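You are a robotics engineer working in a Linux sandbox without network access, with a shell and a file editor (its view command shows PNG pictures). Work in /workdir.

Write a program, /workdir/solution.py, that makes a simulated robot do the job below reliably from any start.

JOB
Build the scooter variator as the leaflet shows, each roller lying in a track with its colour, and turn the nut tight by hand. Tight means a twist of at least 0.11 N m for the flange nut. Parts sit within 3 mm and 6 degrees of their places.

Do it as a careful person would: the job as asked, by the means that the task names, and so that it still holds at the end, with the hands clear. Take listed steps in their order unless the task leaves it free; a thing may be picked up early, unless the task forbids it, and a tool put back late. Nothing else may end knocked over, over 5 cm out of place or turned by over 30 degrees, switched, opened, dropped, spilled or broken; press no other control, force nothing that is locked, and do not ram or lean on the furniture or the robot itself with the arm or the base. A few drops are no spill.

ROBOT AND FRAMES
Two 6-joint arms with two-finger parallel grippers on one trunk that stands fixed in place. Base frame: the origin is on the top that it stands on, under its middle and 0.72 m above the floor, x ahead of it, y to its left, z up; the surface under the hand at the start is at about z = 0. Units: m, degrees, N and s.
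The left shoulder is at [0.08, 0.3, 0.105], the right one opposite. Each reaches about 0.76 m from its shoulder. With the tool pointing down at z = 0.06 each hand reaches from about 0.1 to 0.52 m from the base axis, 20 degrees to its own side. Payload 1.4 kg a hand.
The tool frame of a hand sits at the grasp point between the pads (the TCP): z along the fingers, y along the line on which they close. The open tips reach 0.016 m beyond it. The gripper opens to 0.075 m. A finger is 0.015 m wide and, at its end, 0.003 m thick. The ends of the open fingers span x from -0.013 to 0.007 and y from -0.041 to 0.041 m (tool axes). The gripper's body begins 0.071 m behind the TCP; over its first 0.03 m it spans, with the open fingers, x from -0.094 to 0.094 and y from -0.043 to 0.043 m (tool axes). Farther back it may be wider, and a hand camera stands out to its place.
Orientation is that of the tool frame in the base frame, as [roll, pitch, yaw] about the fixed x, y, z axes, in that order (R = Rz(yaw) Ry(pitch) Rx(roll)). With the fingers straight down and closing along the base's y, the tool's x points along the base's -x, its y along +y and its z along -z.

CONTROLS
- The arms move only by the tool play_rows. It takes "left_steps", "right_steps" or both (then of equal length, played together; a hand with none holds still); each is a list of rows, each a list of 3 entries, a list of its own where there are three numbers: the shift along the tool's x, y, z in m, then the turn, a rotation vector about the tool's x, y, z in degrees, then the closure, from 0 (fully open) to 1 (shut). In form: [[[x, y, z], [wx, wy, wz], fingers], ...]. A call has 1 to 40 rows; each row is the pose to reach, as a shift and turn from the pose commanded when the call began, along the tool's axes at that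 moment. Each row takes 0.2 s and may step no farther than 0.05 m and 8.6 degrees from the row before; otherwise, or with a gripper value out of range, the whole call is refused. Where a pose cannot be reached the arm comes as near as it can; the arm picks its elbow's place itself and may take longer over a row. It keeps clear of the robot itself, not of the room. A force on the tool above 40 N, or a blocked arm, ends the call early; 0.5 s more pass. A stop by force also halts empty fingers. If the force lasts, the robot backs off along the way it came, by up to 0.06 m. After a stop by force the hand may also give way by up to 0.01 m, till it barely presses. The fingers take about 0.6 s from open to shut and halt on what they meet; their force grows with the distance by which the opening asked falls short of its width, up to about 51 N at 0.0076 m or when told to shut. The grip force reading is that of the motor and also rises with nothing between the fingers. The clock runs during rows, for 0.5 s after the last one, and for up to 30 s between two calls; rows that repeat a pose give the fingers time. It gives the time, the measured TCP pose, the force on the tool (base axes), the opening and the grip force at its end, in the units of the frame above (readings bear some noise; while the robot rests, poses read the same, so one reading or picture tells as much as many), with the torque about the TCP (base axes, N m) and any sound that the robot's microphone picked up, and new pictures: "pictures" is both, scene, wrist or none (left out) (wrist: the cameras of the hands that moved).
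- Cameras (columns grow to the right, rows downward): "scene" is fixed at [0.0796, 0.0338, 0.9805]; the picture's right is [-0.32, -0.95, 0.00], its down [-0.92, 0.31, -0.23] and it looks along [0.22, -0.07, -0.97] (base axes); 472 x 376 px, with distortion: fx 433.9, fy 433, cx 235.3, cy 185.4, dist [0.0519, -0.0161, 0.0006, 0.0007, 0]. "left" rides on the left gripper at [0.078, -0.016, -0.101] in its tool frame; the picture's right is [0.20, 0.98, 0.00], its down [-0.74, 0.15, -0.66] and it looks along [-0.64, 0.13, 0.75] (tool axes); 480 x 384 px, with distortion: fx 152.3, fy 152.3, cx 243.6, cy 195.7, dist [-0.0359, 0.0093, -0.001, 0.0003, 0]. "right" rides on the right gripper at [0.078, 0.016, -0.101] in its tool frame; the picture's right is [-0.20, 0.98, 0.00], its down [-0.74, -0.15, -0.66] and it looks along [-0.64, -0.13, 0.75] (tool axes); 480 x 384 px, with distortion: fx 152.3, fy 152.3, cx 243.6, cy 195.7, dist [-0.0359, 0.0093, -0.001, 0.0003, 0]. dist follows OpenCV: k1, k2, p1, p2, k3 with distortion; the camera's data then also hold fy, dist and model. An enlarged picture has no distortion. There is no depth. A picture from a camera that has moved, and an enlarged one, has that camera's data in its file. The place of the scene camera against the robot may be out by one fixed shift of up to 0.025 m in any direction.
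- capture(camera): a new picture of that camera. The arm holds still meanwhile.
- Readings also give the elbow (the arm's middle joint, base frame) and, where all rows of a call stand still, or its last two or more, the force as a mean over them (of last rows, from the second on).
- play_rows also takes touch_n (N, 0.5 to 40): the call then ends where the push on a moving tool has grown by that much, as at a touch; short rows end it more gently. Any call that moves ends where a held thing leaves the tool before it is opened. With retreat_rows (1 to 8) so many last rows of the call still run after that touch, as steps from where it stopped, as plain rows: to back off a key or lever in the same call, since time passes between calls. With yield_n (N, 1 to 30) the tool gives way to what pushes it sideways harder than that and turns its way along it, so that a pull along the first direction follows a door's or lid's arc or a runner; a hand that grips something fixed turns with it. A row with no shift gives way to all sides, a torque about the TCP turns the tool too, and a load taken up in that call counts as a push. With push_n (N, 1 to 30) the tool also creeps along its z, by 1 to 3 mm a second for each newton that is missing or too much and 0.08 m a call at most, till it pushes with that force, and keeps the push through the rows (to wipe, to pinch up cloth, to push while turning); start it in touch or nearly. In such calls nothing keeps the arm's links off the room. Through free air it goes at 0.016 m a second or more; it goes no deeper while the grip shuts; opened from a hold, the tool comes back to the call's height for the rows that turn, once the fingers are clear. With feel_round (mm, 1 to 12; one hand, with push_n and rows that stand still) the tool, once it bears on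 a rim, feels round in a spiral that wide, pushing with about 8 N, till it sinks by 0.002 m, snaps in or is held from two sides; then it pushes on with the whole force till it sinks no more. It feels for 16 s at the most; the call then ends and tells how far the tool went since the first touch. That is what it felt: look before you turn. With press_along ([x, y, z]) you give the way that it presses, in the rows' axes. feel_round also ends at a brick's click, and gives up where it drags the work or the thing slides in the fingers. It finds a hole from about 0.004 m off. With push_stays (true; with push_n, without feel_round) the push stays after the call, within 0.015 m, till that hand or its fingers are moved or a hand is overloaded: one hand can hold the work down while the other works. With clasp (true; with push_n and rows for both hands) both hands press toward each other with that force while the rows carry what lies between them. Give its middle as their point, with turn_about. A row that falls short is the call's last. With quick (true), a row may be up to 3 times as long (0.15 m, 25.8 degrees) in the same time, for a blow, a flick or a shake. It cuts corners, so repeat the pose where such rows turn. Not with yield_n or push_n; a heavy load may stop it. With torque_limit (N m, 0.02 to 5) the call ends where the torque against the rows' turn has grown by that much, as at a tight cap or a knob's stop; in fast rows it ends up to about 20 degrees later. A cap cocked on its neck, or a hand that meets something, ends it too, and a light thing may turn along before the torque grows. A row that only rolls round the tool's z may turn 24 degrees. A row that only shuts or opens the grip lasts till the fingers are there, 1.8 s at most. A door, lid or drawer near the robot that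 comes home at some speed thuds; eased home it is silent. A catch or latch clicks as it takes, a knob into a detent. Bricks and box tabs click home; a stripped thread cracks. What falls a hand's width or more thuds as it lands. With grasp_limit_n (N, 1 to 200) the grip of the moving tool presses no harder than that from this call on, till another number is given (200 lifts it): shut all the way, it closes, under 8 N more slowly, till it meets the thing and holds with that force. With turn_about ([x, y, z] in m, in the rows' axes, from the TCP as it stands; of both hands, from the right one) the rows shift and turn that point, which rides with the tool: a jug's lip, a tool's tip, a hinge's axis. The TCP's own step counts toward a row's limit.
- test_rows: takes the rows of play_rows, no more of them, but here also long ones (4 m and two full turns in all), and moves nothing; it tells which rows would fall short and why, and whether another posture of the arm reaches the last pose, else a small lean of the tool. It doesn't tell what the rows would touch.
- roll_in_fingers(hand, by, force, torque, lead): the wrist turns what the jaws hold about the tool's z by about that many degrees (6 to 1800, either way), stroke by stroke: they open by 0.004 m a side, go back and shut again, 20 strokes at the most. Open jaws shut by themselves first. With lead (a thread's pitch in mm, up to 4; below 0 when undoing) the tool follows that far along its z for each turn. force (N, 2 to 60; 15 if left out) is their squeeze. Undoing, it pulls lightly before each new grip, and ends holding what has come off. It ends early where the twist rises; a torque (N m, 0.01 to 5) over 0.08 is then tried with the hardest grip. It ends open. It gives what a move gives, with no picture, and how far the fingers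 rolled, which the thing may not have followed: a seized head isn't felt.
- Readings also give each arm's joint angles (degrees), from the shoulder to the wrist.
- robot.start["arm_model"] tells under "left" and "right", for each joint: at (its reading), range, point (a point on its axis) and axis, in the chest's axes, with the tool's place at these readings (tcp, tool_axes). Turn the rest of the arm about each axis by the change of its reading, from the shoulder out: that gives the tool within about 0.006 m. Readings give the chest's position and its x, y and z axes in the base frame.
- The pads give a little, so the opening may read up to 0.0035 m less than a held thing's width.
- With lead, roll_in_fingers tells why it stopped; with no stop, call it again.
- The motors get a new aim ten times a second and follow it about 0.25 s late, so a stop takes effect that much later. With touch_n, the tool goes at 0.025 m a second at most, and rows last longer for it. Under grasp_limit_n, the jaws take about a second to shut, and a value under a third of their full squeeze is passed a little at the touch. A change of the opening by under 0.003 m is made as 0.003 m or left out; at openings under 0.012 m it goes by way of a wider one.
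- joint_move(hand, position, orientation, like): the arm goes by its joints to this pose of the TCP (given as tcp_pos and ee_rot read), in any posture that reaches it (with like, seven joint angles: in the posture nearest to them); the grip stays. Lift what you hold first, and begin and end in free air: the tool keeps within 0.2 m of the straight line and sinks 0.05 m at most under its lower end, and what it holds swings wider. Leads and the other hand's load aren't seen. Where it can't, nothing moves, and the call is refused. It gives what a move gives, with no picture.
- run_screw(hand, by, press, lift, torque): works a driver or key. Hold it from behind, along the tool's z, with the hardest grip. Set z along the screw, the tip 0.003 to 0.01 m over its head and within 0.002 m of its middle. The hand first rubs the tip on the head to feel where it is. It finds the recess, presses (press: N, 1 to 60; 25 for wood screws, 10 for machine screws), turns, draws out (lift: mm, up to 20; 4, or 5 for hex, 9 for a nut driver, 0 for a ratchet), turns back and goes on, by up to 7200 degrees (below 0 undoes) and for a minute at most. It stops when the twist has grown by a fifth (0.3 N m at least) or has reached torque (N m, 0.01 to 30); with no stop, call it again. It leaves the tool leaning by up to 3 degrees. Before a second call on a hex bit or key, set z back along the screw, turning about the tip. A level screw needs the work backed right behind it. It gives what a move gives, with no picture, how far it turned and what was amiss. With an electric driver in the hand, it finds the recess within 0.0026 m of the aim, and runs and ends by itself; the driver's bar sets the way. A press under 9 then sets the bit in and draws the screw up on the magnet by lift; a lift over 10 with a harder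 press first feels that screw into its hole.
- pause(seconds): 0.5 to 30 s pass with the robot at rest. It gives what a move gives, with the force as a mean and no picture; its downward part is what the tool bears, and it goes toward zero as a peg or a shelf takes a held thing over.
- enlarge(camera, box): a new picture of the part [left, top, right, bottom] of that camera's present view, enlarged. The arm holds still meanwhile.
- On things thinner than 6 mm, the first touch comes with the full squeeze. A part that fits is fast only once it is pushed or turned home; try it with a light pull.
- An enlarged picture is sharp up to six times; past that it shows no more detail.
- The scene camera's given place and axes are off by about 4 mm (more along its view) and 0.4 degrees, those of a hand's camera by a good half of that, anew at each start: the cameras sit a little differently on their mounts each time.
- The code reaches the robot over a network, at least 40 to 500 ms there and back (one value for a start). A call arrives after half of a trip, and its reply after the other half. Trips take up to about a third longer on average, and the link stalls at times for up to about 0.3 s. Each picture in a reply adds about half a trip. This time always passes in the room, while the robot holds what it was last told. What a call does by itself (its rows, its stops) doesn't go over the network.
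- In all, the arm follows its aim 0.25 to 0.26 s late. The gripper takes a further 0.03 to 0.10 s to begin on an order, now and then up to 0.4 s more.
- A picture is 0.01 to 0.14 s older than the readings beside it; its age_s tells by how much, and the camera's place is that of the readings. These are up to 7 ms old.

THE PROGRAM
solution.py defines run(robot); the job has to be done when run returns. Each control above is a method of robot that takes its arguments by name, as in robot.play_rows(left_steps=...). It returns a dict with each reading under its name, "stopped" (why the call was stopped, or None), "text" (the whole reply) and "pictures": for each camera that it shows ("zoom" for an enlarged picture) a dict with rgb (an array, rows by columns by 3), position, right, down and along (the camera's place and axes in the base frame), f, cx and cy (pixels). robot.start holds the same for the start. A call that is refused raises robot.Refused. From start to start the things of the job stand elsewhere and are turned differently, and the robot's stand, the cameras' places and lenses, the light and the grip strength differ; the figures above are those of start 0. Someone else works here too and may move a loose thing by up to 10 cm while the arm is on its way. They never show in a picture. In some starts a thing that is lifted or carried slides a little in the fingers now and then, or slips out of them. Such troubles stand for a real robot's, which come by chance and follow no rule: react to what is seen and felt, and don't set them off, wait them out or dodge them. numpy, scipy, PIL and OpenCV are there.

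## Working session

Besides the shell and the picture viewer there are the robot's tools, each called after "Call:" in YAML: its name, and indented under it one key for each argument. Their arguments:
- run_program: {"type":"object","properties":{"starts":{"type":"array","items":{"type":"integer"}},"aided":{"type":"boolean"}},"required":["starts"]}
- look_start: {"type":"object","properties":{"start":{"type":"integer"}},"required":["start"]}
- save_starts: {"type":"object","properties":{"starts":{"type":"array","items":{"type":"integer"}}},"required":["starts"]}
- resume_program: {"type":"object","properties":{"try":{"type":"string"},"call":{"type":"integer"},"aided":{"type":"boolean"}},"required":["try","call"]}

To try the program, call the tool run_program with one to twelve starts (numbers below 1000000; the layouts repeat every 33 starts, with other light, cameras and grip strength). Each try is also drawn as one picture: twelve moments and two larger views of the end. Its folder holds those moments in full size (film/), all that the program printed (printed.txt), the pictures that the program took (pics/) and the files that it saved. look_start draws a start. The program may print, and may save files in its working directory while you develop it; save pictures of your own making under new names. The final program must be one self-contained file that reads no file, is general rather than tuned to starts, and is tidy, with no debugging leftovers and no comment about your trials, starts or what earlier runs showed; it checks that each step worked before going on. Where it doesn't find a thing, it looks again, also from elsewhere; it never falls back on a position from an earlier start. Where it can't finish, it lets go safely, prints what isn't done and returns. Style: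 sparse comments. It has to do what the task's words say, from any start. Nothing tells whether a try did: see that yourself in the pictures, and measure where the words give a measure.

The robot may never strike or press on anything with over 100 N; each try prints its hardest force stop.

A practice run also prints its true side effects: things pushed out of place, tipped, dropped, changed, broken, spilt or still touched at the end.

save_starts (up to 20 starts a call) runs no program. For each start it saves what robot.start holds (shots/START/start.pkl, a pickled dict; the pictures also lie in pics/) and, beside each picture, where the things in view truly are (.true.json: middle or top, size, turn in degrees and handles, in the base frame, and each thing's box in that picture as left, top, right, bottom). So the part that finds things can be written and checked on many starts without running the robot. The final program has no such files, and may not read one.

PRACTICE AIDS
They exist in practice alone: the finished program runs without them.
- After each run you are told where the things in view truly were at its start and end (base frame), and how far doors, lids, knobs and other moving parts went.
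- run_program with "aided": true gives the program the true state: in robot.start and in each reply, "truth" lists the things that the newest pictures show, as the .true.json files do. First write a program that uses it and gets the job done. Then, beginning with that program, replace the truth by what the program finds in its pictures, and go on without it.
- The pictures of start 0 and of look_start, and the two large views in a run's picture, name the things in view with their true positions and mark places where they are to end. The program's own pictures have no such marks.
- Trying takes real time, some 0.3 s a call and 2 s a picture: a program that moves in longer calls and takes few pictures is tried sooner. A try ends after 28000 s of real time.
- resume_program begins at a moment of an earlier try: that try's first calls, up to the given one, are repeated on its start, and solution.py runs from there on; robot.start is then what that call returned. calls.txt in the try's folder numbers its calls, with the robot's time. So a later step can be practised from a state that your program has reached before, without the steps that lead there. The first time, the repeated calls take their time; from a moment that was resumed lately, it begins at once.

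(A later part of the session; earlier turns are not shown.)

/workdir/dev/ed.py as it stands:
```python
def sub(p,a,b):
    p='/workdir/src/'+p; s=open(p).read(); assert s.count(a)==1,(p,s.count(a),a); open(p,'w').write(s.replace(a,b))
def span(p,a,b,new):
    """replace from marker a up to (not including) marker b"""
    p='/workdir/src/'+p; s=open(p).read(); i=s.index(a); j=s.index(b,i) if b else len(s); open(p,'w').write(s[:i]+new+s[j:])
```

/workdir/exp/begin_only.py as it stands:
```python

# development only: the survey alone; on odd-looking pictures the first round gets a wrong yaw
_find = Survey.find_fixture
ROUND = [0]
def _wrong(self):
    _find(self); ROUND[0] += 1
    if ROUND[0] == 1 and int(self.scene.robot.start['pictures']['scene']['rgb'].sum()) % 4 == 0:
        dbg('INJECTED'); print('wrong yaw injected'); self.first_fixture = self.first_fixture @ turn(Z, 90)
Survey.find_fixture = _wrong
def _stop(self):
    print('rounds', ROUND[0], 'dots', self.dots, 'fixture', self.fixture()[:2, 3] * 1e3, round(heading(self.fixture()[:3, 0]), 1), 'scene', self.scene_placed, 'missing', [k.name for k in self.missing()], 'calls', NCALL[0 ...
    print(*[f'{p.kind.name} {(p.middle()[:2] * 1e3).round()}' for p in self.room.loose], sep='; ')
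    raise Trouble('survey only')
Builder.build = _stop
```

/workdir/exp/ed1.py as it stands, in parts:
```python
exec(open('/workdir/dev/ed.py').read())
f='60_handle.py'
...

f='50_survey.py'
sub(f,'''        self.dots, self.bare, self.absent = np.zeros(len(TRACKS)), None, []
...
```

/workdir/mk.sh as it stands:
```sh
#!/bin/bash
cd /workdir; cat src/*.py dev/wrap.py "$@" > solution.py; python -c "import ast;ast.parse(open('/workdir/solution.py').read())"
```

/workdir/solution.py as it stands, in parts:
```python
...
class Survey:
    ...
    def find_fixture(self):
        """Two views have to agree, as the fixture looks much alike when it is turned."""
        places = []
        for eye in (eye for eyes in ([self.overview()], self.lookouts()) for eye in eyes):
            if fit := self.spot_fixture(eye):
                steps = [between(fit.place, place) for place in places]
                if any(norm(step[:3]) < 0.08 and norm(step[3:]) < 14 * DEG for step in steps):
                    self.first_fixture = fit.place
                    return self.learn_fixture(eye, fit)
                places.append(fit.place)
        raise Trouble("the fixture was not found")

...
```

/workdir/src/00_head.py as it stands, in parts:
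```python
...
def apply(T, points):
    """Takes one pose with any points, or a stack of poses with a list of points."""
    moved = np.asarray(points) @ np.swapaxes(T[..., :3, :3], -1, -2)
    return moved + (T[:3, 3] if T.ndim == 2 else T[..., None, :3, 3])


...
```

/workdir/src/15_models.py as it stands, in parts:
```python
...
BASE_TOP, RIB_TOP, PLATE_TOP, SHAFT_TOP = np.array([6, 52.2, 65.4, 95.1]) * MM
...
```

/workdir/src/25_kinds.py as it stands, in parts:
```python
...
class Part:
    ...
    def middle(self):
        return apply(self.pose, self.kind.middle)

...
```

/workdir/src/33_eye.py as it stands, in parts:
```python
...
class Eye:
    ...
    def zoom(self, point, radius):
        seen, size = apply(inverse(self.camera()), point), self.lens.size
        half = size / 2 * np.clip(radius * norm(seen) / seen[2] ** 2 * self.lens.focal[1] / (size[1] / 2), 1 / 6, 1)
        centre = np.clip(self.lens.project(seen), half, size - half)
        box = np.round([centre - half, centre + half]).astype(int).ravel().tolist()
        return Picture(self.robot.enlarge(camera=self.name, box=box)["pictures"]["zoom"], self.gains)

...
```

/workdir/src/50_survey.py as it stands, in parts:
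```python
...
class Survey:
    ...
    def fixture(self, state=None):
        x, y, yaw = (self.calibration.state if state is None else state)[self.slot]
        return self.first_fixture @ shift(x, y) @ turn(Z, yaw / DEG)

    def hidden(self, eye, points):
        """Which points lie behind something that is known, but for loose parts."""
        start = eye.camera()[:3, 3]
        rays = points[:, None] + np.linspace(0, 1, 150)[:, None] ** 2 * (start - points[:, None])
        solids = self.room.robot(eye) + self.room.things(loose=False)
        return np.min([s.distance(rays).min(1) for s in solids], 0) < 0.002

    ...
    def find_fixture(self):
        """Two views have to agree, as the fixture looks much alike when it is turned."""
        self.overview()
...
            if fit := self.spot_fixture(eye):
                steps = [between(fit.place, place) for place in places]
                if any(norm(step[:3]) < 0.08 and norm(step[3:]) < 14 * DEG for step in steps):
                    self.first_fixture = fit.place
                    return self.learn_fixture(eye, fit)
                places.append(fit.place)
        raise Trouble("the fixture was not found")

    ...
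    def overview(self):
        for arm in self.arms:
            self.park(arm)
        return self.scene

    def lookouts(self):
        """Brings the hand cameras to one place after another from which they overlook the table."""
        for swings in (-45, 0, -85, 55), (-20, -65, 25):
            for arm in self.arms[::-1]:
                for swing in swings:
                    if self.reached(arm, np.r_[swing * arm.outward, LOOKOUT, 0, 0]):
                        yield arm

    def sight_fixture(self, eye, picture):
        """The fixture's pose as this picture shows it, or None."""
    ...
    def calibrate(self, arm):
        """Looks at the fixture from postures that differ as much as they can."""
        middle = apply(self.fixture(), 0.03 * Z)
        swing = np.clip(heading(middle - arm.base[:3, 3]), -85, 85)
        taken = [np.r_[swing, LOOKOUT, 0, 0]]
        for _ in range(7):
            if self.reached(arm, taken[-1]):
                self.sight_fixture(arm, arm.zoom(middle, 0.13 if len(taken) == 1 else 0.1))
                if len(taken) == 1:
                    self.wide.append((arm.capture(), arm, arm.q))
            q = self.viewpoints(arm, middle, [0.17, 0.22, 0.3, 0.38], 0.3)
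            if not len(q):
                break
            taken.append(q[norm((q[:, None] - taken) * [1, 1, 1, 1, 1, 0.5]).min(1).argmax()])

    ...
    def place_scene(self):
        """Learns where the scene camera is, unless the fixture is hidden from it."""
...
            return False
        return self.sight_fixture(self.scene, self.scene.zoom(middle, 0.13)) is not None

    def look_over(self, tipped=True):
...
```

Call:
run_program:
  starts: [580,547,534,563,537,22,29,42,541,31]

```text
start 580: the program ran to its end; ended at 380 s after 142 calls; force stops 0; side effects: none; picture: runs/070_start580/film.png
truly, at the start (base frame, m): long steel sleeve middle [0.266, -0.075, 0.019], turned -136.0 degrees; red roller middle [0.238, 0.345, 0.019], turned 167.0 degrees; red roller middle [0.225, 0.292, 0.019], turned 167.0 degrees; red roller middle [0.213, 0.238, 0.019], turned 167.0 degrees; green roller middle [0.336, 0.408, 0.019], turned -178.0 degrees; green roller middle [0.339, 0.353, 0.019], turned -178.0 degrees; green roller middle [0.341, 0.298, 0.019], turned -178.0 degrees; notched ramp plate middle [0.383, -0.181, 0.006], turned -160.0 degrees; white slide piece middle [0.408, 0.002, 0.009], turned 168.0 degrees; white slide piece middle [0.522, -0.102, 0.009], turned 36.0 degrees; white slide piece middle [0.574, -0.096, 0.009], turned -46.0 degrees; short black spacer middle [0.329, -0.324, 0.004], turned -175.0 degrees; flange nut middle [0.253, -0.016, 0.006], turned -121.0 degrees; grooved roller strip middle [0.338, 0.353, 0.006], turned -88.0 degrees; grooved roller strip middle [0.225, 0.292, 0.006], turned -103.0 degrees; leaflet middle [0.581, 0.174, 0.133], turned -104.0 degrees
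truly, at the end (base frame, m): long steel sleeve middle [0.266, -0.075, 0.019], turned -136.0 degrees; red roller middle [0.238, 0.345, 0.019], turned 167.0 degrees; red roller middle [0.225, 0.292, 0.019], turned 167.0 degrees; red roller middle [0.213, 0.238, 0.019], turned 167.0 degrees; green roller middle [0.336, 0.408, 0.019], turned -178.0 degrees; green roller middle [0.339, 0.353, 0.019], turned -178.0 degrees; green roller middle [0.341, 0.298, 0.019], turned -178.0 degrees; notched ramp plate middle [0.383, -0.181, 0.006], turned -160.0 degrees; white slide piece middle [0.408, 0.002, 0.009], turned 168.0 degrees; white slide piece middle [0.522, -0.102, 0.009], turned 36.0 degrees; white slide piece middle [0.574, -0.096, 0.009], turned -46.0 degrees; short black spacer middle [0.329, -0.324, 0.004], turned -175.0 degrees; grooved roller strip middle [0.225, 0.292, 0.006], turned -103.0 degrees; grooved roller strip middle [0.338, 0.353, 0.006], turned -88.0 degrees
wrong yaw injected
Stopped: the fixture was not found. Not done: fit 1 x sleeve, fit 3 x red roller, fit 3 x green roller, fit 1 x ramp plate, fit 3 x slide piece, fit 1 x spacer, fit 1 x nut, tighten the nut

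start 547: the program ran to its end; ended at 214 s after 119 calls; force stops 0; side effects: none; picture: runs/070_start547/film.png
truly, at the start (base frame, m): long steel sleeve middle [0.266, -0.075, 0.019], turned -136.0 degrees; red roller middle [0.238, 0.345, 0.019], turned 167.0 degrees; red roller middle [0.225, 0.292, 0.019], turned 167.0 degrees; red roller middle [0.213, 0.238, 0.019], turned 167.0 degrees; green roller middle [0.336, 0.408, 0.019], turned -178.0 degrees; green roller middle [0.339, 0.353, 0.019], turned -178.0 degrees; green roller middle [0.341, 0.298, 0.019], turned -178.0 degrees; notched ramp plate middle [0.383, -0.181, 0.006], turned -160.0 degrees; white slide piece middle [0.408, 0.002, 0.009], turned 168.0 degrees; white slide piece middle [0.522, -0.102, 0.009], turned 36.0 degrees; white slide piece middle [0.574, -0.096, 0.009], turned -46.0 degrees; short black spacer middle [0.329, -0.324, 0.004], turned -175.0 degrees; flange nut middle [0.253, -0.016, 0.006], turned -121.0 degrees; grooved roller strip middle [0.338, 0.353, 0.006], turned -88.0 degrees; grooved roller strip middle [0.225, 0.292, 0.006], turned -103.0 degrees; leaflet middle [0.581, 0.174, 0.133], turned -104.0 degrees
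truly, at the end (base frame, m): long steel sleeve middle [0.266, -0.075, 0.019], turned -136.0 degrees; red roller middle [0.238, 0.345, 0.019], turned 167.0 degrees; red roller middle [0.225, 0.292, 0.019], turned 167.0 degrees; red roller middle [0.213, 0.238, 0.019], turned 167.0 degrees; green roller middle [0.336, 0.408, 0.019], turned -178.0 degrees; green roller middle [0.339, 0.353, 0.019], turned -178.0 degrees; green roller middle [0.341, 0.298, 0.019], turned -178.0 degrees; notched ramp plate middle [0.383, -0.181, 0.006], turned -160.0 degrees; white slide piece middle [0.408, 0.002, 0.009], turned 168.0 degrees; white slide piece middle [0.522, -0.102, 0.009], turned 36.0 degrees; short black spacer middle [0.329, -0.324, 0.004], turned -175.0 degrees; flange nut middle [0.253, -0.016, 0.006], turned -121.0 degrees; grooved roller strip middle [0.225, 0.292, 0.006], turned -103.0 degrees; grooved roller strip middle [0.338, 0.353, 0.006], turned -88.0 degrees
rounds 1 dots [ 9.   -8.    9.   -6.02  4.3  -9.11] fixture [298.87 102.55] 0.4 scene False missing [] calls 117
red roller [213. 236.]; ramp plate [ 388. -178.]; sleeve [269. -74.]; nut [255. -15.]; spacer [ 335. -322.]; slide piece [410.   4.]; slide piece [526. -98.]; slide piece [574. -92.]; red roller [227. 295.]; red roller [238. 348.]; green roller [339. 357.]; green roller [341. 302.]; green roller [347. 419.]
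Stopped: survey only. Not done: fit 1 x sleeve, fit 3 x red roller, fit 3 x green roller, fit 1 x ramp plate, fit 3 x slide piece, fit 1 x spacer, fit 1 x nut, tighten the nut

start 534: the program ran to its end; ended at 336 s after 149 calls; force stops 0; side effects: none; picture: runs/070_start534/film.png
truly, at the start (base frame, m): long steel sleeve middle [0.24, 0.126, 0.019], turned 51.0 degrees; red roller middle [0.188, 0.3, 0.019], turned -175.0 degrees; red roller middle [0.193, 0.246, 0.019], turned -175.0 degrees; red roller middle [0.198, 0.191, 0.019], turned -175.0 degrees; green roller middle [0.406, 0.259, 0.019], turned -173.0 degrees; green roller middle [0.413, 0.205, 0.019], turned -173.0 degrees; green roller middle [0.42, 0.15, 0.019], turned -173.0 degrees; notched ramp plate middle [0.352, -0.374, 0.006], turned 65.0 degrees; white slide piece middle [0.412, 0.032, 0.009], turned -88.0 degrees; white slide piece middle [0.298, -0.264, 0.009], turned 32.0 degrees; white slide piece middle [0.169, -0.104, 0.009], turned -40.0 degrees; short black spacer middle [0.185, 0.009, 0.004], turned 150.0 degrees; flange nut middle [0.222, -0.255, 0.006], turned -44.0 degrees; grooved roller strip middle [0.413, 0.205, 0.006], turned -83.0 degrees; grooved roller strip middle [0.193, 0.246, 0.006], turned -85.0 degrees; leaflet middle [0.576, 0.025, 0.133], turned -87.0 degrees
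truly, at the end (base frame, m): long steel sleeve middle [0.24, 0.126, 0.019], turned 51.0 degrees; red roller middle [0.188, 0.3, 0.019], turned -175.0 degrees; red roller middle [0.193, 0.246, 0.019], turned -175.0 degrees; red roller middle [0.198, 0.191, 0.019], turned -175.0 degrees; green roller middle [0.406, 0.259, 0.019], turned -173.0 degrees; green roller middle [0.413, 0.205, 0.019], turned -173.0 degrees; green roller middle [0.42, 0.15, 0.019], turned -173.0 degrees; notched ramp plate middle [0.352, -0.374, 0.006], turned 65.0 degrees; white slide piece middle [0.412, 0.032, 0.009], turned -88.0 degrees; white slide piece middle [0.169, -0.104, 0.009], turned -40.0 degrees; flange nut middle [0.222, -0.255, 0.006], turned -44.0 degrees; grooved roller strip middle [0.193, 0.246, 0.006], turned -85.0 degrees; grooved roller strip middle [0.413, 0.205, 0.006], turned -83.0 degrees
wrong yaw injected
Stopped: the fixture was not found. Not done: fit 1 x sleeve, fit 3 x red roller, fit 3 x green roller, fit 1 x ramp plate, fit 3 x slide piece, fit 1 x spacer, fit 1 x nut, tighten the nut

start 563: the program ran to its end; ended at 253 s after 167 calls; force stops 0; side effects: none; picture: runs/070_start563/film.png
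truly, at the start (base frame, m): long steel sleeve middle [0.122, -0.155, 0.019], turned -100.0 degrees; red roller middle [0.278, -0.021, 0.019], turned 174.0 degrees; red roller middle [0.272, -0.076, 0.019], turned 174.0 degrees; red roller middle [0.267, -0.131, 0.019], turned 174.0 degrees; green roller middle [0.369, -0.012, 0.019], turned 173.0 degrees; green roller middle [0.362, -0.066, 0.019], turned 173.0 degrees; green roller middle [0.356, -0.121, 0.019], turned 173.0 degrees; notched ramp plate middle [0.306, -0.637, 0.006], turned -71.0 degrees; white slide piece middle [0.4, -0.177, 0.009], turned -101.0 degrees; white slide piece middle [0.076, -0.64, 0.009], turned -12.0 degrees; white slide piece middle [0.383, -0.286, 0.009], turned -81.0 degrees; short black spacer middle [0.369, -0.448, 0.004], turned 153.0 degrees; flange nut middle [0.184, -0.424, 0.006], turned 21.0 degrees; leaflet middle [0.601, -0.361, 0.133], turned -86.0 degrees; grooved roller strip middle [0.362, -0.066, 0.006], turned -97.0 degrees; grooved roller strip middle [0.272, -0.076, 0.006], turned -96.0 degrees
truly, at the end (base frame, m): long steel sleeve middle [0.122, -0.155, 0.019], turned -100.0 degrees; red roller middle [0.278, -0.021, 0.019], turned 174.0 degrees; red roller middle [0.272, -0.076, 0.019], turned 174.0 degrees; red roller middle [0.267, -0.131, 0.019], turned 174.0 degrees; green roller middle [0.369, -0.012, 0.019], turned 173.0 degrees; green roller middle [0.362, -0.066, 0.019], turned 173.0 degrees; green roller middle [0.356, -0.121, 0.019], turned 173.0 degrees; notched ramp plate middle [0.306, -0.637, 0.006], turned -71.0 degrees; white slide piece middle [0.4, -0.177, 0.009], turned -101.0 degrees; white slide piece middle [0.076, -0.64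, 0.009], turned -12.0 degrees; white slide piece middle [0.383, -0.286, 0.009], turned -81.0 degrees; short black spacer middle [0.369, -0.448, 0.004], turned 153.0 degrees; flange nut middle [0.184, -0.424, 0.006], turned 21.0 degrees
rounds 1 dots [ 11.98  -5.     5.   -11.    12.37 -12.  ] fixture [ 302.   -299.81] 0.6 scene False missing [] calls 165
red roller [ 270. -131.]; red roller [275. -76.]; red roller [279. -22.]; green roller [ 358. -120.]; green roller [363. -66.]; green roller [380.  -2.]; slide piece [ 403. -176.]; spacer [ 377. -446.]; ramp plate [ 313. -635.]; nut [ 191. -425.]; sleeve [ 125. -157.]; slide piece [  86. -642.]; slide piece [ 380. -270.]
Stopped: survey only. Not done: fit 1 x sleeve, fit 3 x red roller, fit 3 x green roller, fit 1 x ramp plate, fit 3 x slide piece, fit 1 x spacer, fit 1 x nut, tighten the nut

start 537: the program ran to its end; ended at 261 s after 121 calls; force stops 0; side effects: none; picture: runs/070_start537/film.png
truly, at the start (base frame, m): long steel sleeve middle [0.336, -0.316, 0.019], turned -17.0 degrees; red roller middle [0.14, 0.142, 0.019], turned 179.0 degrees; green roller middle [0.404, 0.29, 0.019], turned -165.0 degrees; green roller middle [0.418, 0.237, 0.019], turned -165.0 degrees; green roller middle [0.432, 0.183, 0.019], turned -165.0 degrees; notched ramp plate middle [0.024, -0.134, 0.006], turned -69.0 degrees; white slide piece middle [0.203, 0.036, 0.009], turned 99.0 degrees; white slide piece middle [0.399, -0.247, 0.009], turned -151.0 degrees; white slide piece middle [0.267, -0.254, 0.009], turned 34.0 degrees; short black spacer middle [0.428, 0.031, 0.004], turned 101.0 degrees; flange nut middle [0.186, -0.153, 0.006], turned -32.0 degrees; grooved roller strip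 middle [0.418, 0.236, 0.006], turned -75.0 degrees; grooved roller strip middle [0.141, 0.197, 0.006], turned -91.0 degrees; leaflet middle [0.607, 0.029, 0.133], turned -88.0 degrees; belt spray can middle [0.675, 0.5, 0.095], turned -65.0 degrees
truly, at the end (base frame, m): long steel sleeve middle [0.336, -0.316, 0.019], turned -17.0 degrees; red roller middle [0.142, 0.252, 0.019], turned 179.0 degrees; red roller middle [0.141, 0.197, 0.019], turned 179.0 degrees; red roller middle [0.14, 0.142, 0.019], turned 179.0 degrees; green roller middle [0.404, 0.29, 0.019], turned -165.0 degrees; green roller middle [0.418, 0.237, 0.019], turned -165.0 degrees; green roller middle [0.432, 0.183, 0.019], turned -165.0 degrees; notched ramp plate middle [0.024, -0.134, 0.006], turned -69.0 degrees; white slide piece middle [0.203, 0.036, 0.009], turned 99.0 degrees; white slide piece middle [0.399, -0.247, 0.009], turned -151.0 degrees; white slide piece middle [0.267, -0.254, 0.009], turned 34.0 degrees; short black spacer middle [0.428, 0.031, 0.004], turned 101.0 degrees; flange nut middle [0.186, -0.153, 0.006], turned -32.0 degrees; grooved roller strip middle [0.141, 0.197, 0.006], turned -91.0 degrees; grooved roller strip middle [0.418, 0.236, 0.006], turned -75.0 degrees
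rounds 1 dots [ 5.92 -7.    8.   -9.    8.94 -9.78] fixture [284.06  -2.08] 0.1 scene False missing [] calls 119
red roller [126. 139.]; red roller [127. 194.]; green roller [416. 180.]; nut [ 174. -156.]; sleeve [ 324. -318.]; slide piece [ 255. -256.]; slide piece [ 387. -249.]; slide piece [190.  33.]; spacer [416.  27.]; ramp plate [  12. -138.]; red roller [133. 250.]; green roller [409. 234.]; green roller [395. 287.]
Stopped: survey only. Not done: fit 1 x sleeve, fit 3 x red roller, fit 3 x green roller, fit 1 x ramp plate, fit 3 x slide piece, fit 1 x spacer, fit 1 x nut, tighten the nut

start 22: the program ran to its end; ended at 271 s after 136 calls; force stops 0; side effects: none; picture: runs/070_start22/film.png
truly, at the start (base frame, m): long steel sleeve middle [-0.002, -0.154, 0.019], turned -170.0 degrees; red roller middle [0.226, 0.248, 0.019], turned -174.0 degrees; red roller middle [0.231, 0.194, 0.019], turned -174.0 degrees; red roller middle [0.237, 0.139, 0.019], turned -174.0 degrees; green roller middle [0.336, 0.265, 0.019], turned 166.0 degrees; green roller middle [0.322, 0.212, 0.019], turned 166.0 degrees; green roller middle [0.308, 0.159, 0.019], turned 166.0 degrees; notched ramp plate middle [0.289, -0.313, 0.006], turned 153.0 degrees; white slide piece middle [0.357, -0.033, 0.009], turned -71.0 degrees; white slide piece middle [0.334, 0.025, 0.009], turned -102.0 degrees; white slide piece middle [0.14, -0.355, 0.009], turned 78.0 degrees; short black spacer middle [0.067, -0.101, 0.004], turned 2.0 degrees; flange nut middle [0.263, -0.121, 0.006], turned -158.0 degrees; grooved roller strip middle [0.322, 0.212, 0.006], turned -104.0 degrees; grooved roller strip middle [0.231, 0.194, 0.006], turned -84.0 degrees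; belt spray can middle [0.575, 0.5, 0.095], turned -65.0 degrees
truly, at the end (base frame, m): long steel sleeve middle [-0.002, -0.154, 0.019], turned -170.0 degrees; red roller middle [0.226, 0.248, 0.019], turned -174.0 degrees; red roller middle [0.231, 0.194, 0.019], turned -174.0 degrees; red roller middle [0.237, 0.139, 0.019], turned -174.0 degrees; green roller middle [0.336, 0.265, 0.019], turned 166.0 degrees; green roller middle [0.322, 0.212, 0.019], turned 166.0 degrees; green roller middle [0.308, 0.159, 0.019], turned 166.0 degrees; notched ramp plate middle [0.289, -0.313, 0.006], turned 153.0 degrees; white slide piece middle [0.357, -0.033, 0.009], turned -71.0 degrees; white slide piece middle [0.334, 0.025, 0.009], turned -102.0 degrees; white slide piece middle [0.14, -0.355, 0.009], turned 78.0 degrees; short black spacer middle [0.067, -0.101, 0.004], turned 2.0 degrees; flange nut middle [0.263, -0.121, 0.006], turned -158.0 degrees; grooved roller strip middle [0.231, 0.194, 0.006], turned -84.0 degrees; grooved roller strip middle [0.322, 0.212, 0.006], turned -104.0 degrees
rounds 1 dots [  8.13  -9.44  10.   -10.9   10.88  -6.  ] fixture [205.68   4.91] 0.6 scene False missing [] calls 134
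red roller [243. 141.]; red roller [237. 196.]; red roller [231. 249.]; ramp plate [ 302. -308.]; nut [ 273. -116.]; slide piece [342.  30.]; spacer [ 77. -99.]; slide piece [365. -27.]; sleeve [  11. -152.]; green roller [343. 274.]; green roller [330. 220.]; green roller [316. 167.]; slide piece [ 157. -347.]
Stopped: survey only. Not done: fit 1 x sleeve, fit 3 x red roller, fit 3 x green roller, fit 1 x ramp plate, fit 3 x slide piece, fit 1 x spacer, fit 1 x nut, tighten the nut

start 29: the program ran to its end; ended at 237 s after 126 calls; force stops 0; side effects: none; picture: runs/070_start29/film.png
truly, at the start (base frame, m): long steel sleeve middle [0.174, -0.245, 0.019], turned 18.0 degrees; red roller middle [0.256, 0.438, 0.019], turned 174.0 degrees; red roller middle [0.251, 0.384, 0.019], turned 174.0 degrees; red roller middle [0.245, 0.329, 0.019], turned 174.0 degrees; green roller middle [0.395, 0.399, 0.019], turned 172.0 degrees; green roller middle [0.387, 0.344, 0.019], turned 172.0 degrees; green roller middle [0.379, 0.29, 0.019], turned 172.0 degrees; notched ramp plate middle [0.314, -0.02, 0.006], turned -53.0 degrees; white slide piece middle [0.138, 0.199, 0.009], turned -29.0 degrees; white slide piece middle [0.417, 0.192, 0.009], turned 158.0 degrees; white slide piece middle [0.438, -0.173, 0.009], turned 19.0 degrees; flange nut middle [0.089, -0.07, 0.006], turned 127.0 degrees; grooved roller strip middle [0.386, 0.344, 0.006], turned -98.0 degrees; grooved roller strip middle [0.25, 0.384, 0.006], turned -96.0 degrees; leaflet middle [0.554, 0.07, 0.133], turned -91.0 degrees; belt spray can middle [0.625, 0.65, 0.095], turned -65.0 degrees
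truly, at the end (base frame, m): long steel sleeve middle [0.174, -0.245, 0.019], turned 18.0 degrees; red roller middle [0.256, 0.438, 0.019], turned 174.0 degrees; red roller middle [0.251, 0.384, 0.019], turned 174.0 degrees; red roller middle [0.245, 0.329, 0.019], turned 174.0 degrees; green roller middle [0.395, 0.399, 0.019], turned 172.0 degrees; green roller middle [0.387, 0.344, 0.019], turned 172.0 degrees; green roller middle [0.379, 0.29, 0.019], turned 172.0 degrees; notched ramp plate middle [0.314, -0.02, 0.006], turned -53.0 degrees; white slide piece middle [0.138, 0.199, 0.009], turned -29.0 degrees; white slide piece middle [0.417, 0.192, 0.009], turned 158.0 degrees; white slide piece middle [0.438, -0.173, 0.009], turned 19.0 degrees; grooved roller strip middle [0.25, 0.384, 0.006], turned -96.0 degrees; grooved roller strip middle [0.386, 0.344, 0.006], turned -98.0 degrees
rounds 1 dots [10.62 -8.06  9.   -8.62  8.   -9.  ] fixture [241.57 151.01] 0.9 scene False missing [] calls 124
ramp plate [312. -21.]; nut [ 87. -75.]; slide piece [ 439. -171.]; slide piece [132. 191.]; spacer [ 99. -12.]; slide piece [409. 189.]; sleeve [ 174. -249.]; red roller [239. 330.]; red roller [243. 385.]; green roller [380. 348.]; green roller [387. 402.]; green roller [372. 293.]; red roller [248. 440.]
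Stopped: survey only. Not done: fit 1 x sleeve, fit 3 x red roller, fit 3 x green roller, fit 1 x ramp plate, fit 3 x slide piece, fit 1 x spacer, fit 1 x nut, tighten the nut

start 42: the program ran to its end; ended at 211 s after 120 calls; force stops 0; side effects: none; picture: runs/070_start42/film.png
truly, at the start (base frame, m): long steel sleeve middle [0.336, -0.316, 0.019], turned -17.0 degrees; red roller middle [0.142, 0.252, 0.019], turned 179.0 degrees; red roller middle [0.141, 0.197, 0.019], turned 179.0 degrees; red roller middle [0.14, 0.142, 0.019], turned 179.0 degrees; green roller middle [0.404, 0.29, 0.019], turned -165.0 degrees; green roller middle [0.418, 0.237, 0.019], turned -165.0 degrees; green roller middle [0.432, 0.183, 0.019], turned -165.0 degrees; notched ramp plate middle [0.024, -0.134, 0.006], turned -69.0 degrees; white slide piece middle [0.399, -0.247, 0.009], turned -151.0 degrees; white slide piece middle [0.267, -0.254, 0.009], turned 34.0 degrees; short black spacer middle [0.428, 0.031, 0.004], turned 101.0 degrees; flange nut middle [0.186, -0.153, 0.006], turned -32.0 degrees; grooved roller strip middle [0.418, 0.236, 0.006], turned -75.0 degrees; grooved roller strip middle [0.141, 0.197, 0.006], turned -91.0 degrees; leaflet middle [0.607, 0.029, 0.133], turned -88.0 degrees; belt spray can middle [0.675, 0.5, 0.095], turned -65.0 degrees
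truly, at the end (base frame, m): long steel sleeve middle [0.336, -0.316, 0.019], turned -17.0 degrees; red roller middle [0.142, 0.252, 0.019], turned 179.0 degrees; red roller middle [0.141, 0.197, 0.019], turned 179.0 degrees; red roller middle [0.14, 0.142, 0.019], turned 179.0 degrees; green roller middle [0.404, 0.29, 0.019], turned -165.0 degrees; green roller middle [0.418, 0.237, 0.019], turned -165.0 degrees; green roller middle [0.432, 0.183, 0.019], turned -165.0 degrees; notched ramp plate middle [0.024, -0.134, 0.006], turned -69.0 degrees; white slide piece middle [0.203, 0.036, 0.009], turned 99.0 degrees; white slide piece middle [0.399, -0.247, 0.009], turned -151.0 degrees; white slide piece middle [0.267, -0.254, 0.009], turned 34.0 degrees; short black spacer middle [0.428, 0.031, 0.004], turned 101.0 degrees; flange nut middle [0.186, -0.153, 0.006], turned -32.0 degrees; grooved roller strip middle [0.141, 0.197, 0.006], turned -91.0 degrees; grooved roller strip middle [0.418, 0.236, 0.006], turned -75.0 degrees
rounds 1 dots [  8.5   -9.46   8.    -9.     9.74 -10.22] fixture [284.04  -1.43] 0.1 scene False missing [] calls 118
red roller [129. 137.]; red roller [130. 192.]; red roller [131. 246.]; green roller [419. 177.]; nut [ 175. -156.]; sleeve [ 323. -320.]; slide piece [ 255. -258.]; slide piece [ 387. -251.]; slide piece [192.  31.]; spacer [417.  25.]; ramp plate [  13. -137.]; green roller [391. 286.]; green roller [406. 234.]
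Stopped: survey only. Not done: fit 1 x sleeve, fit 3 x red roller, fit 3 x green roller, fit 1 x ramp plate, fit 3 x slide piece, fit 1 x spacer, fit 1 x nut, tighten the nut

start 541: the program ran to its end; ended at 384 s after 141 calls; force stops 0; side effects: none; picture: runs/070_start541/film.png
truly, at the start (base frame, m): long steel sleeve middle [0.265, -0.044, 0.019], turned 20.0 degrees; red roller middle [0.222, 0.337, 0.019], turned -170.0 degrees; red roller middle [0.231, 0.283, 0.019], turned -170.0 degrees; green roller middle [0.301, 0.346, 0.019], turned -172.0 degrees; green roller middle [0.309, 0.292, 0.019], turned -172.0 degrees; green roller middle [0.317, 0.237, 0.019], turned -172.0 degrees; notched ramp plate middle [0.398, -0.096, 0.006], turned 10.0 degrees; white slide piece middle [0.064, 0.041, 0.009], turned 175.0 degrees; white slide piece middle [0.405, 0.146, 0.009], turned 108.0 degrees; white slide piece middle [0.392, 0.08, 0.009], turned 175.0 degrees; short black spacer middle [0.379, -0.255, 0.004], turned 67.0 degrees; flange nut middle [0.161, -0.048, 0.006], turned 77.0 degrees; grooved roller strip middle [0.309, 0.292, 0.006], turned -82.0 degrees; grooved roller strip middle [0.222, 0.337, 0.006], turned -80.0 degrees; leaflet middle [0.573, 0.066, 0.133], turned -91.0 degrees; belt spray can middle [0.625, 0.6, 0.095], turned -65.0 degrees
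truly, at the end (base frame, m): long steel sleeve middle [0.265, -0.044, 0.019], turned 20.0 degrees; red roller middle [0.213, 0.392, 0.019], turned -170.0 degrees; red roller middle [0.222, 0.337, 0.019], turned -170.0 degrees; red roller middle [0.231, 0.283, 0.019], turned -170.0 degrees; green roller middle [0.301, 0.346, 0.019], turned -172.0 degrees; green roller middle [0.309, 0.292, 0.019], turned -172.0 degrees; green roller middle [0.317, 0.237, 0.019], turned -172.0 degrees; notched ramp plate middle [0.398, -0.096, 0.006], turned 10.0 degrees; white slide piece middle [0.064, 0.041, 0.009], turned 175.0 degrees; white slide piece middle [0.405, 0.146, 0.009], turned 108.0 degrees; white slide piece middle [0.392, 0.08, 0.009], turned 175.0 degrees; short black spacer middle [0.379, -0.255, 0.004], turned 67.0 degrees; flange nut middle [0.161, -0.048, 0.006], turned 77.0 degrees; grooved roller strip middle [0.222, 0.337, 0.006], turned -80.0 degrees; grooved roller strip middle [0.309, 0.292, 0.006], turned -82.0 degrees
wrong yaw injected
Stopped: the fixture was not found. Not done: fit 1 x sleeve, fit 3 x red roller, fit 3 x green roller, fit 1 x ramp plate, fit 3 x slide piece, fit 1 x spacer, fit 1 x nut, tighten the nut

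start 31: the program ran to its end; ended at 366 s after 145 calls; force stops 0; side effects: none; picture: runs/070_start31/film.png
truly, at the start (base frame, m): long steel sleeve middle [0.189, -0.095, 0.019], turned -176.0 degrees; red roller middle [0.211, 0.285, 0.019], turned 170.0 degrees; red roller middle [0.201, 0.231, 0.019], turned 170.0 degrees; red roller middle [0.192, 0.177, 0.019], turned 170.0 degrees; green roller middle [0.368, 0.274, 0.019], turned 179.0 degrees; green roller middle [0.368, 0.219, 0.019], turned 179.0 degrees; green roller middle [0.367, 0.164, 0.019], turned 179.0 degrees; notched ramp plate middle [0.19, -0.327, 0.006], turned -136.0 degrees; white slide piece middle [0.437, -0.04, 0.009], turned 50.0 degrees; white slide piece middle [0.263, -0.16, 0.009], turned -100.0 degrees; white slide piece middle [0.303, -0.133, 0.009], turned -143.0 degrees; short black spacer middle [0.302, -0.204, 0.004], turned 34.0 degrees; flange nut middle [0.186, -0.186, 0.006], turned -21.0 degrees; grooved roller strip middle [0.367, 0.219, 0.006], turned -91.0 degrees; grooved roller strip middle [0.201, 0.231, 0.006], turned -100.0 degrees; leaflet middle [0.576, -0.111, 0.133], turned -94.0 degrees
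truly, at the end (base frame, m): long steel sleeve middle [0.189, -0.095, 0.019], turned -176.0 degrees; red roller middle [0.211, 0.285, 0.019], turned 170.0 degrees; red roller middle [0.201, 0.231, 0.019], turned 170.0 degrees; red roller middle [0.192, 0.177, 0.019], turned 170.0 degrees; green roller middle [0.368, 0.274, 0.019], turned 179.0 degrees; green roller middle [0.368, 0.219, 0.019], turned 179.0 degrees; green roller middle [0.367, 0.164, 0.019], turned 179.0 degrees; notched ramp plate middle [0.19, -0.327, 0.006], turned -136.0 degrees; white slide piece middle [0.437, -0.04, 0.009], turned 50.0 degrees; white slide piece middle [0.263, -0.16, 0.009], turned -100.0 degrees; white slide piece middle [0.303, -0.133, 0.009], turned -143.0 degrees; short black spacer middle [0.302, -0.204, 0.004], turned 34.0 degrees; flange nut middle [0.186, -0.186, 0.006], turned -21.0 degrees; grooved roller strip middle [0.201, 0.231, 0.006], turned -100.0 degrees; grooved roller strip middle [0.367, 0.219, 0.006], turned -91.0 degrees
wrong yaw injected
Stopped: the fixture was not found. Not done: fit 1 x sleeve, fit 3 x red roller, fit 3 x green roller, fit 1 x ramp plate, fit 3 x slide piece, fit 1 x spacer, fit 1 x nut, tighten the nut
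```

```bash
cd /workdir && grep -h "spotted\|bearings\|INJECT" runs/070_start{580,534,541,31,537,563}/log.txt | cut -c1-130 | head -90; python - <<'E'
exec(open('dev/ed.py').read())
sub('50_survey.py','''        places = []
        for eye in (eye for eyes in ([self.overview()], self.lookouts()) for eye in eyes):
''','''        self.overview()
        self.room.fixture, places = None, []
        for eye in (eye for eyes in ([self.scene], self.lookouts()) for eye in eyes):
''')
sub('50_survey.py','''        middle = apply(self.fixture(), 0.03 * Z)
        if self.hidden(self.scene, middle[None])[0]:
            return False
        return self.sight_fixture(self.scene, self.scene.zoom(middle, 0.13)) is not None
''','''        middle, above = apply(self.fixture(), [0.03 * Z, (SHAFT_TOP + 0.005) * Z])
        if self.hidden(self.scene, above[None])[0]:
            return False
        return self.sight_fixture(self.scene, self.scene.zoom(middle, 0.13)) is not None
''')
E
```

```text
spotted right 0.4923258559622196 417 [0.3  0.08] -7.565440280226914
spotted right 0.6418092909535452 525 [0.31 0.08] -2.6562151130376557
spotted right 0.75 312 [0.32 0.1 ] -3.6572586131778984
spotted right 0.748792270531401 310 [0.32 0.1 ] -3.389946461727126
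INJECTED
bearings [0. 0. 0. 0. 0. 0.] [0.29 0.1 ] 88.09449354584243
spotted right
spotted right 0.1330089213300892 164 [ 0.39 -0.13] -76.88375103492004
spotted right 0.23088923556942278 296 [0.57 0.05] -26.19862573501396
spotted right 0.18663406682966585 229 [ 0.45 -0.13] -172.85104343738064
spotted right 0.24713083397092578 323 [0.61 0.09] -22.28042454007126
spotted right 0.1653272101033295 144 [ 0.17 -0.53] 81.89190421605086
spotted right 0.5910418695228822 607 [0.3  0.06] -124.30038457768215
spotted right 0.6273352999016716 638 [0.3  0.06] -4.752080571516712
spotted right 0.12564766839378239 97 [ 0.4  -0.63] 97.42219367845499
spotted left 0.3103448275862069 27 [ 0.45 -0.36] 1.5282361618740938
spotted left 0.14891975308641975 193 [ 0.17 -0.41] 54.19239478497748
spotted left 0.27376697641172265 383 [0.57 0.27] -8.065115866837523
spotted left 0.23744911804613297 175 [0.16 0.29] 83.41535789644554
spotted left 0.16717325227963525 110 [0.23 0.68] -89.93372521172563
spotted left 0.21019108280254778 264 [0.59 0.27] -97.02231027048799
spotted left 0.29780564263322884 380 [ 0.63 -0.04] 127.71961703493375
spotted left 0.11438356164383562 167 [0.26 0.33] 80.54630507587905
spotted left 0.2247557003257329 138 [ 0.31 -0.14] 70.47913599036235
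spotted left 0.19388646288209607 222 [ 0.22 -0.59] -170.90354584947303
spotted left 0.26424159231297184 385 [0.61 0.01] -20.722885657348773
spotted left 0.3968253968253968 200 [0.68 0.32] -90.20692701409654
spotted left 0.40229885057471265 210 [0.68 0.32] -88.09985292292697
spotted left 0.38859180035650626 218 [0.19 0.81] 87.6148650802277
spotted left 0.3756708407871199 210 [0.19 0.81] 89.16196937133476
spotted left 0.17926356589147288 185 [0.27 0.35] -22.671600682163735
spotted right 0.27906976744186046 156 [ 0.34 -0.61] 94.5629020207886
spotted right 0.44142259414225943 211 [0.54 0.01] -21.259479304384097
spotted right 0.44234800838574423 211 [0.54 0.01] -21.07370027150658
spotted right 0.13212795549374132 190 [ 0.32 -0.22] 51.86866991798435
spotted right 0.236784140969163 215 [ 0.53 -0.01] 168.98322444763394
spotted right 0.16171389080856946 234 [ 0.31 -0.22] 50.67969834655964
spotted right 0.43636363636363634 96 [0.14 0.33] -94.14439098409557
spotted right 0.42377260981912146 164 [0.58 0.2 ] -15.614401908336914
spotted right 0.4479166666666667 172 [0.58 0.2 ] -18.250957704826202
spotted right 0.17272053372868792 233 [ 0.33 -0.21] -145.90435856488062
spotted right 0.2864321608040201 171 [ 0.6  -0.03] -144.72265688556527
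spotted right 0.18674698795180722 186 [ 0.34 -0.62] 89.50544961311326
spotted left 0.19071310116086235 115 [0.54 0.8 ] 80.60372884985922
spotted left 0.17292126563649743 235 [ 0.32 -0.09] 115.61021435169287
spotted left 0.40948275862068967 190 [0.58 0.33] 165.80889090856917
spotted left 0.40948275862068967 190 [0.58 0.33] 165.8021200973025
spotted left 0.28949691085613416 328 [0.58 0.06] -111.97823628662593
spotted left 0.1346704871060172 141 [ 0.29 -0.38] 14.588524270193675
spotted left 0.33125 53 [ 0.14 -0.33] -166.11205971590041
spotted left 0.23411978221415608 129 [ 0.46 -0.1 ] -27.84523352241246
spotted left 0.16856492027334852 222 [ 0.33 -0.11] -7.60867941376057
spotted left 0.12578616352201258 20 [0.49 0.87] 5.218591198722254
spotted left 0.22690582959641256 253 [0.58 0.31] 99.94207735548689
spotted left 0.2418478260869565 178 [0.17 0.3 ] 78.70934020245446
spotted left 0.1348464619492657 202 [0.29 0.34] -175.41965813242507
spotted scene 0.2069874752801582 314 [ 0.53 -0.08] 14.879373804556215
spotted scene 0.1959866220735786 293 [0.53 0.14] -0.6769898458557235
spotted scene 0.1765526866713189 253 [0.34 0.7 ] -0.7959278936493895
spotted right 0.8131004366812227 931 [0.3  0.02] 0.001293751871770078
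spotted right 0.8103146853146853 927 [0.3  0.02] -0.031958710709098954
spotted right 0.14945652173913043 220 [ 0.32 -0.35] -85.4232046943445
spotted right 0.7333333333333333 715 [0.3 0. ] -0.0346524473081182
spotted right 0.7343589743589743 716 [0.3 0. ] -0.031830074422682327
INJECTED
bearings [0. 0. 0. 0. 0. 0.] [0.3 0. ] 90.85382884516834
spotted scene 0.2299536116633532 347 [ 0.53 -0.09] 14.272984803388068
spotted scene 0.1959866220735786 293 [0.53 0.14] -0.6163037268670122
spotted scene 0.1800818553888131 264 [0.35 0.71] 88.29689381415935
spotted right 0.19051512673753065 233 [ 0.3  -0.35] 37.43897628953806
spotted right 0.4074074074074074 176 [ 0.56 -0.1 ] 3.931355753936309
spotted right 0.38154613466334164 153 [ 0.57 -0.09] 93.6568127932951
spotted right
spotted right 0.15772251308900523 241 [ 0.32 -0.35] 151.6210613025753
spotted right 0.3083941605839416 169 [ 0.63 -0.07] -63.888300370937685
spotted right 0.28824273072060685 228 [ 0.58 -0.07] -176.27472717325026
spotted right 0.14686468646864687 89 [ 0.18 -0.62] -163.92852057988574
spotted right 0.3086206896551724 179 [ 0.69 -0.1 ] -28.433284823245714
spotted right 0.36950146627565983 252 [ 0.69 -0.08] 49.14666423857551
spotted right 0.30927835051546393 30 [0.43 0.31] 172.1724044296848
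spotted right 0.1781437125748503 238 [ 0.31 -0.37] 163.28704811384054
spotted right 0.15076335877862596 79 [ 0.5  -0.71] 163.3295325583191
spotted right 0.13584905660377358 108 [ 0.18 -0.74] -176.14036382068633
spotted left 0.5660377358490566 30 [ 0.43 -0.38] -127.41283287339634
spotted left 0.2177650429799427 152 [0.14 0.25] 6.623926892736709
spotted left 0.33181818181818185 219 [0.65 0.15] -87.99435457031989
spotted left 0.40514469453376206 252 [0.7  0.15] -90.18249409915332
spotted left 0.2877164056059357 349 [ 0.71 -0.22] -125.25368622721177
spotted left 0.2733812949640288 152 [0.15 0.24] -171.73499960364478
spotted left 0.39712918660287083 249 [0.56 0.17] 95.96211456821672
```

```bash
cd /workdir && ./mk.sh exp/begin_only.py
```

```text
(no output)
```

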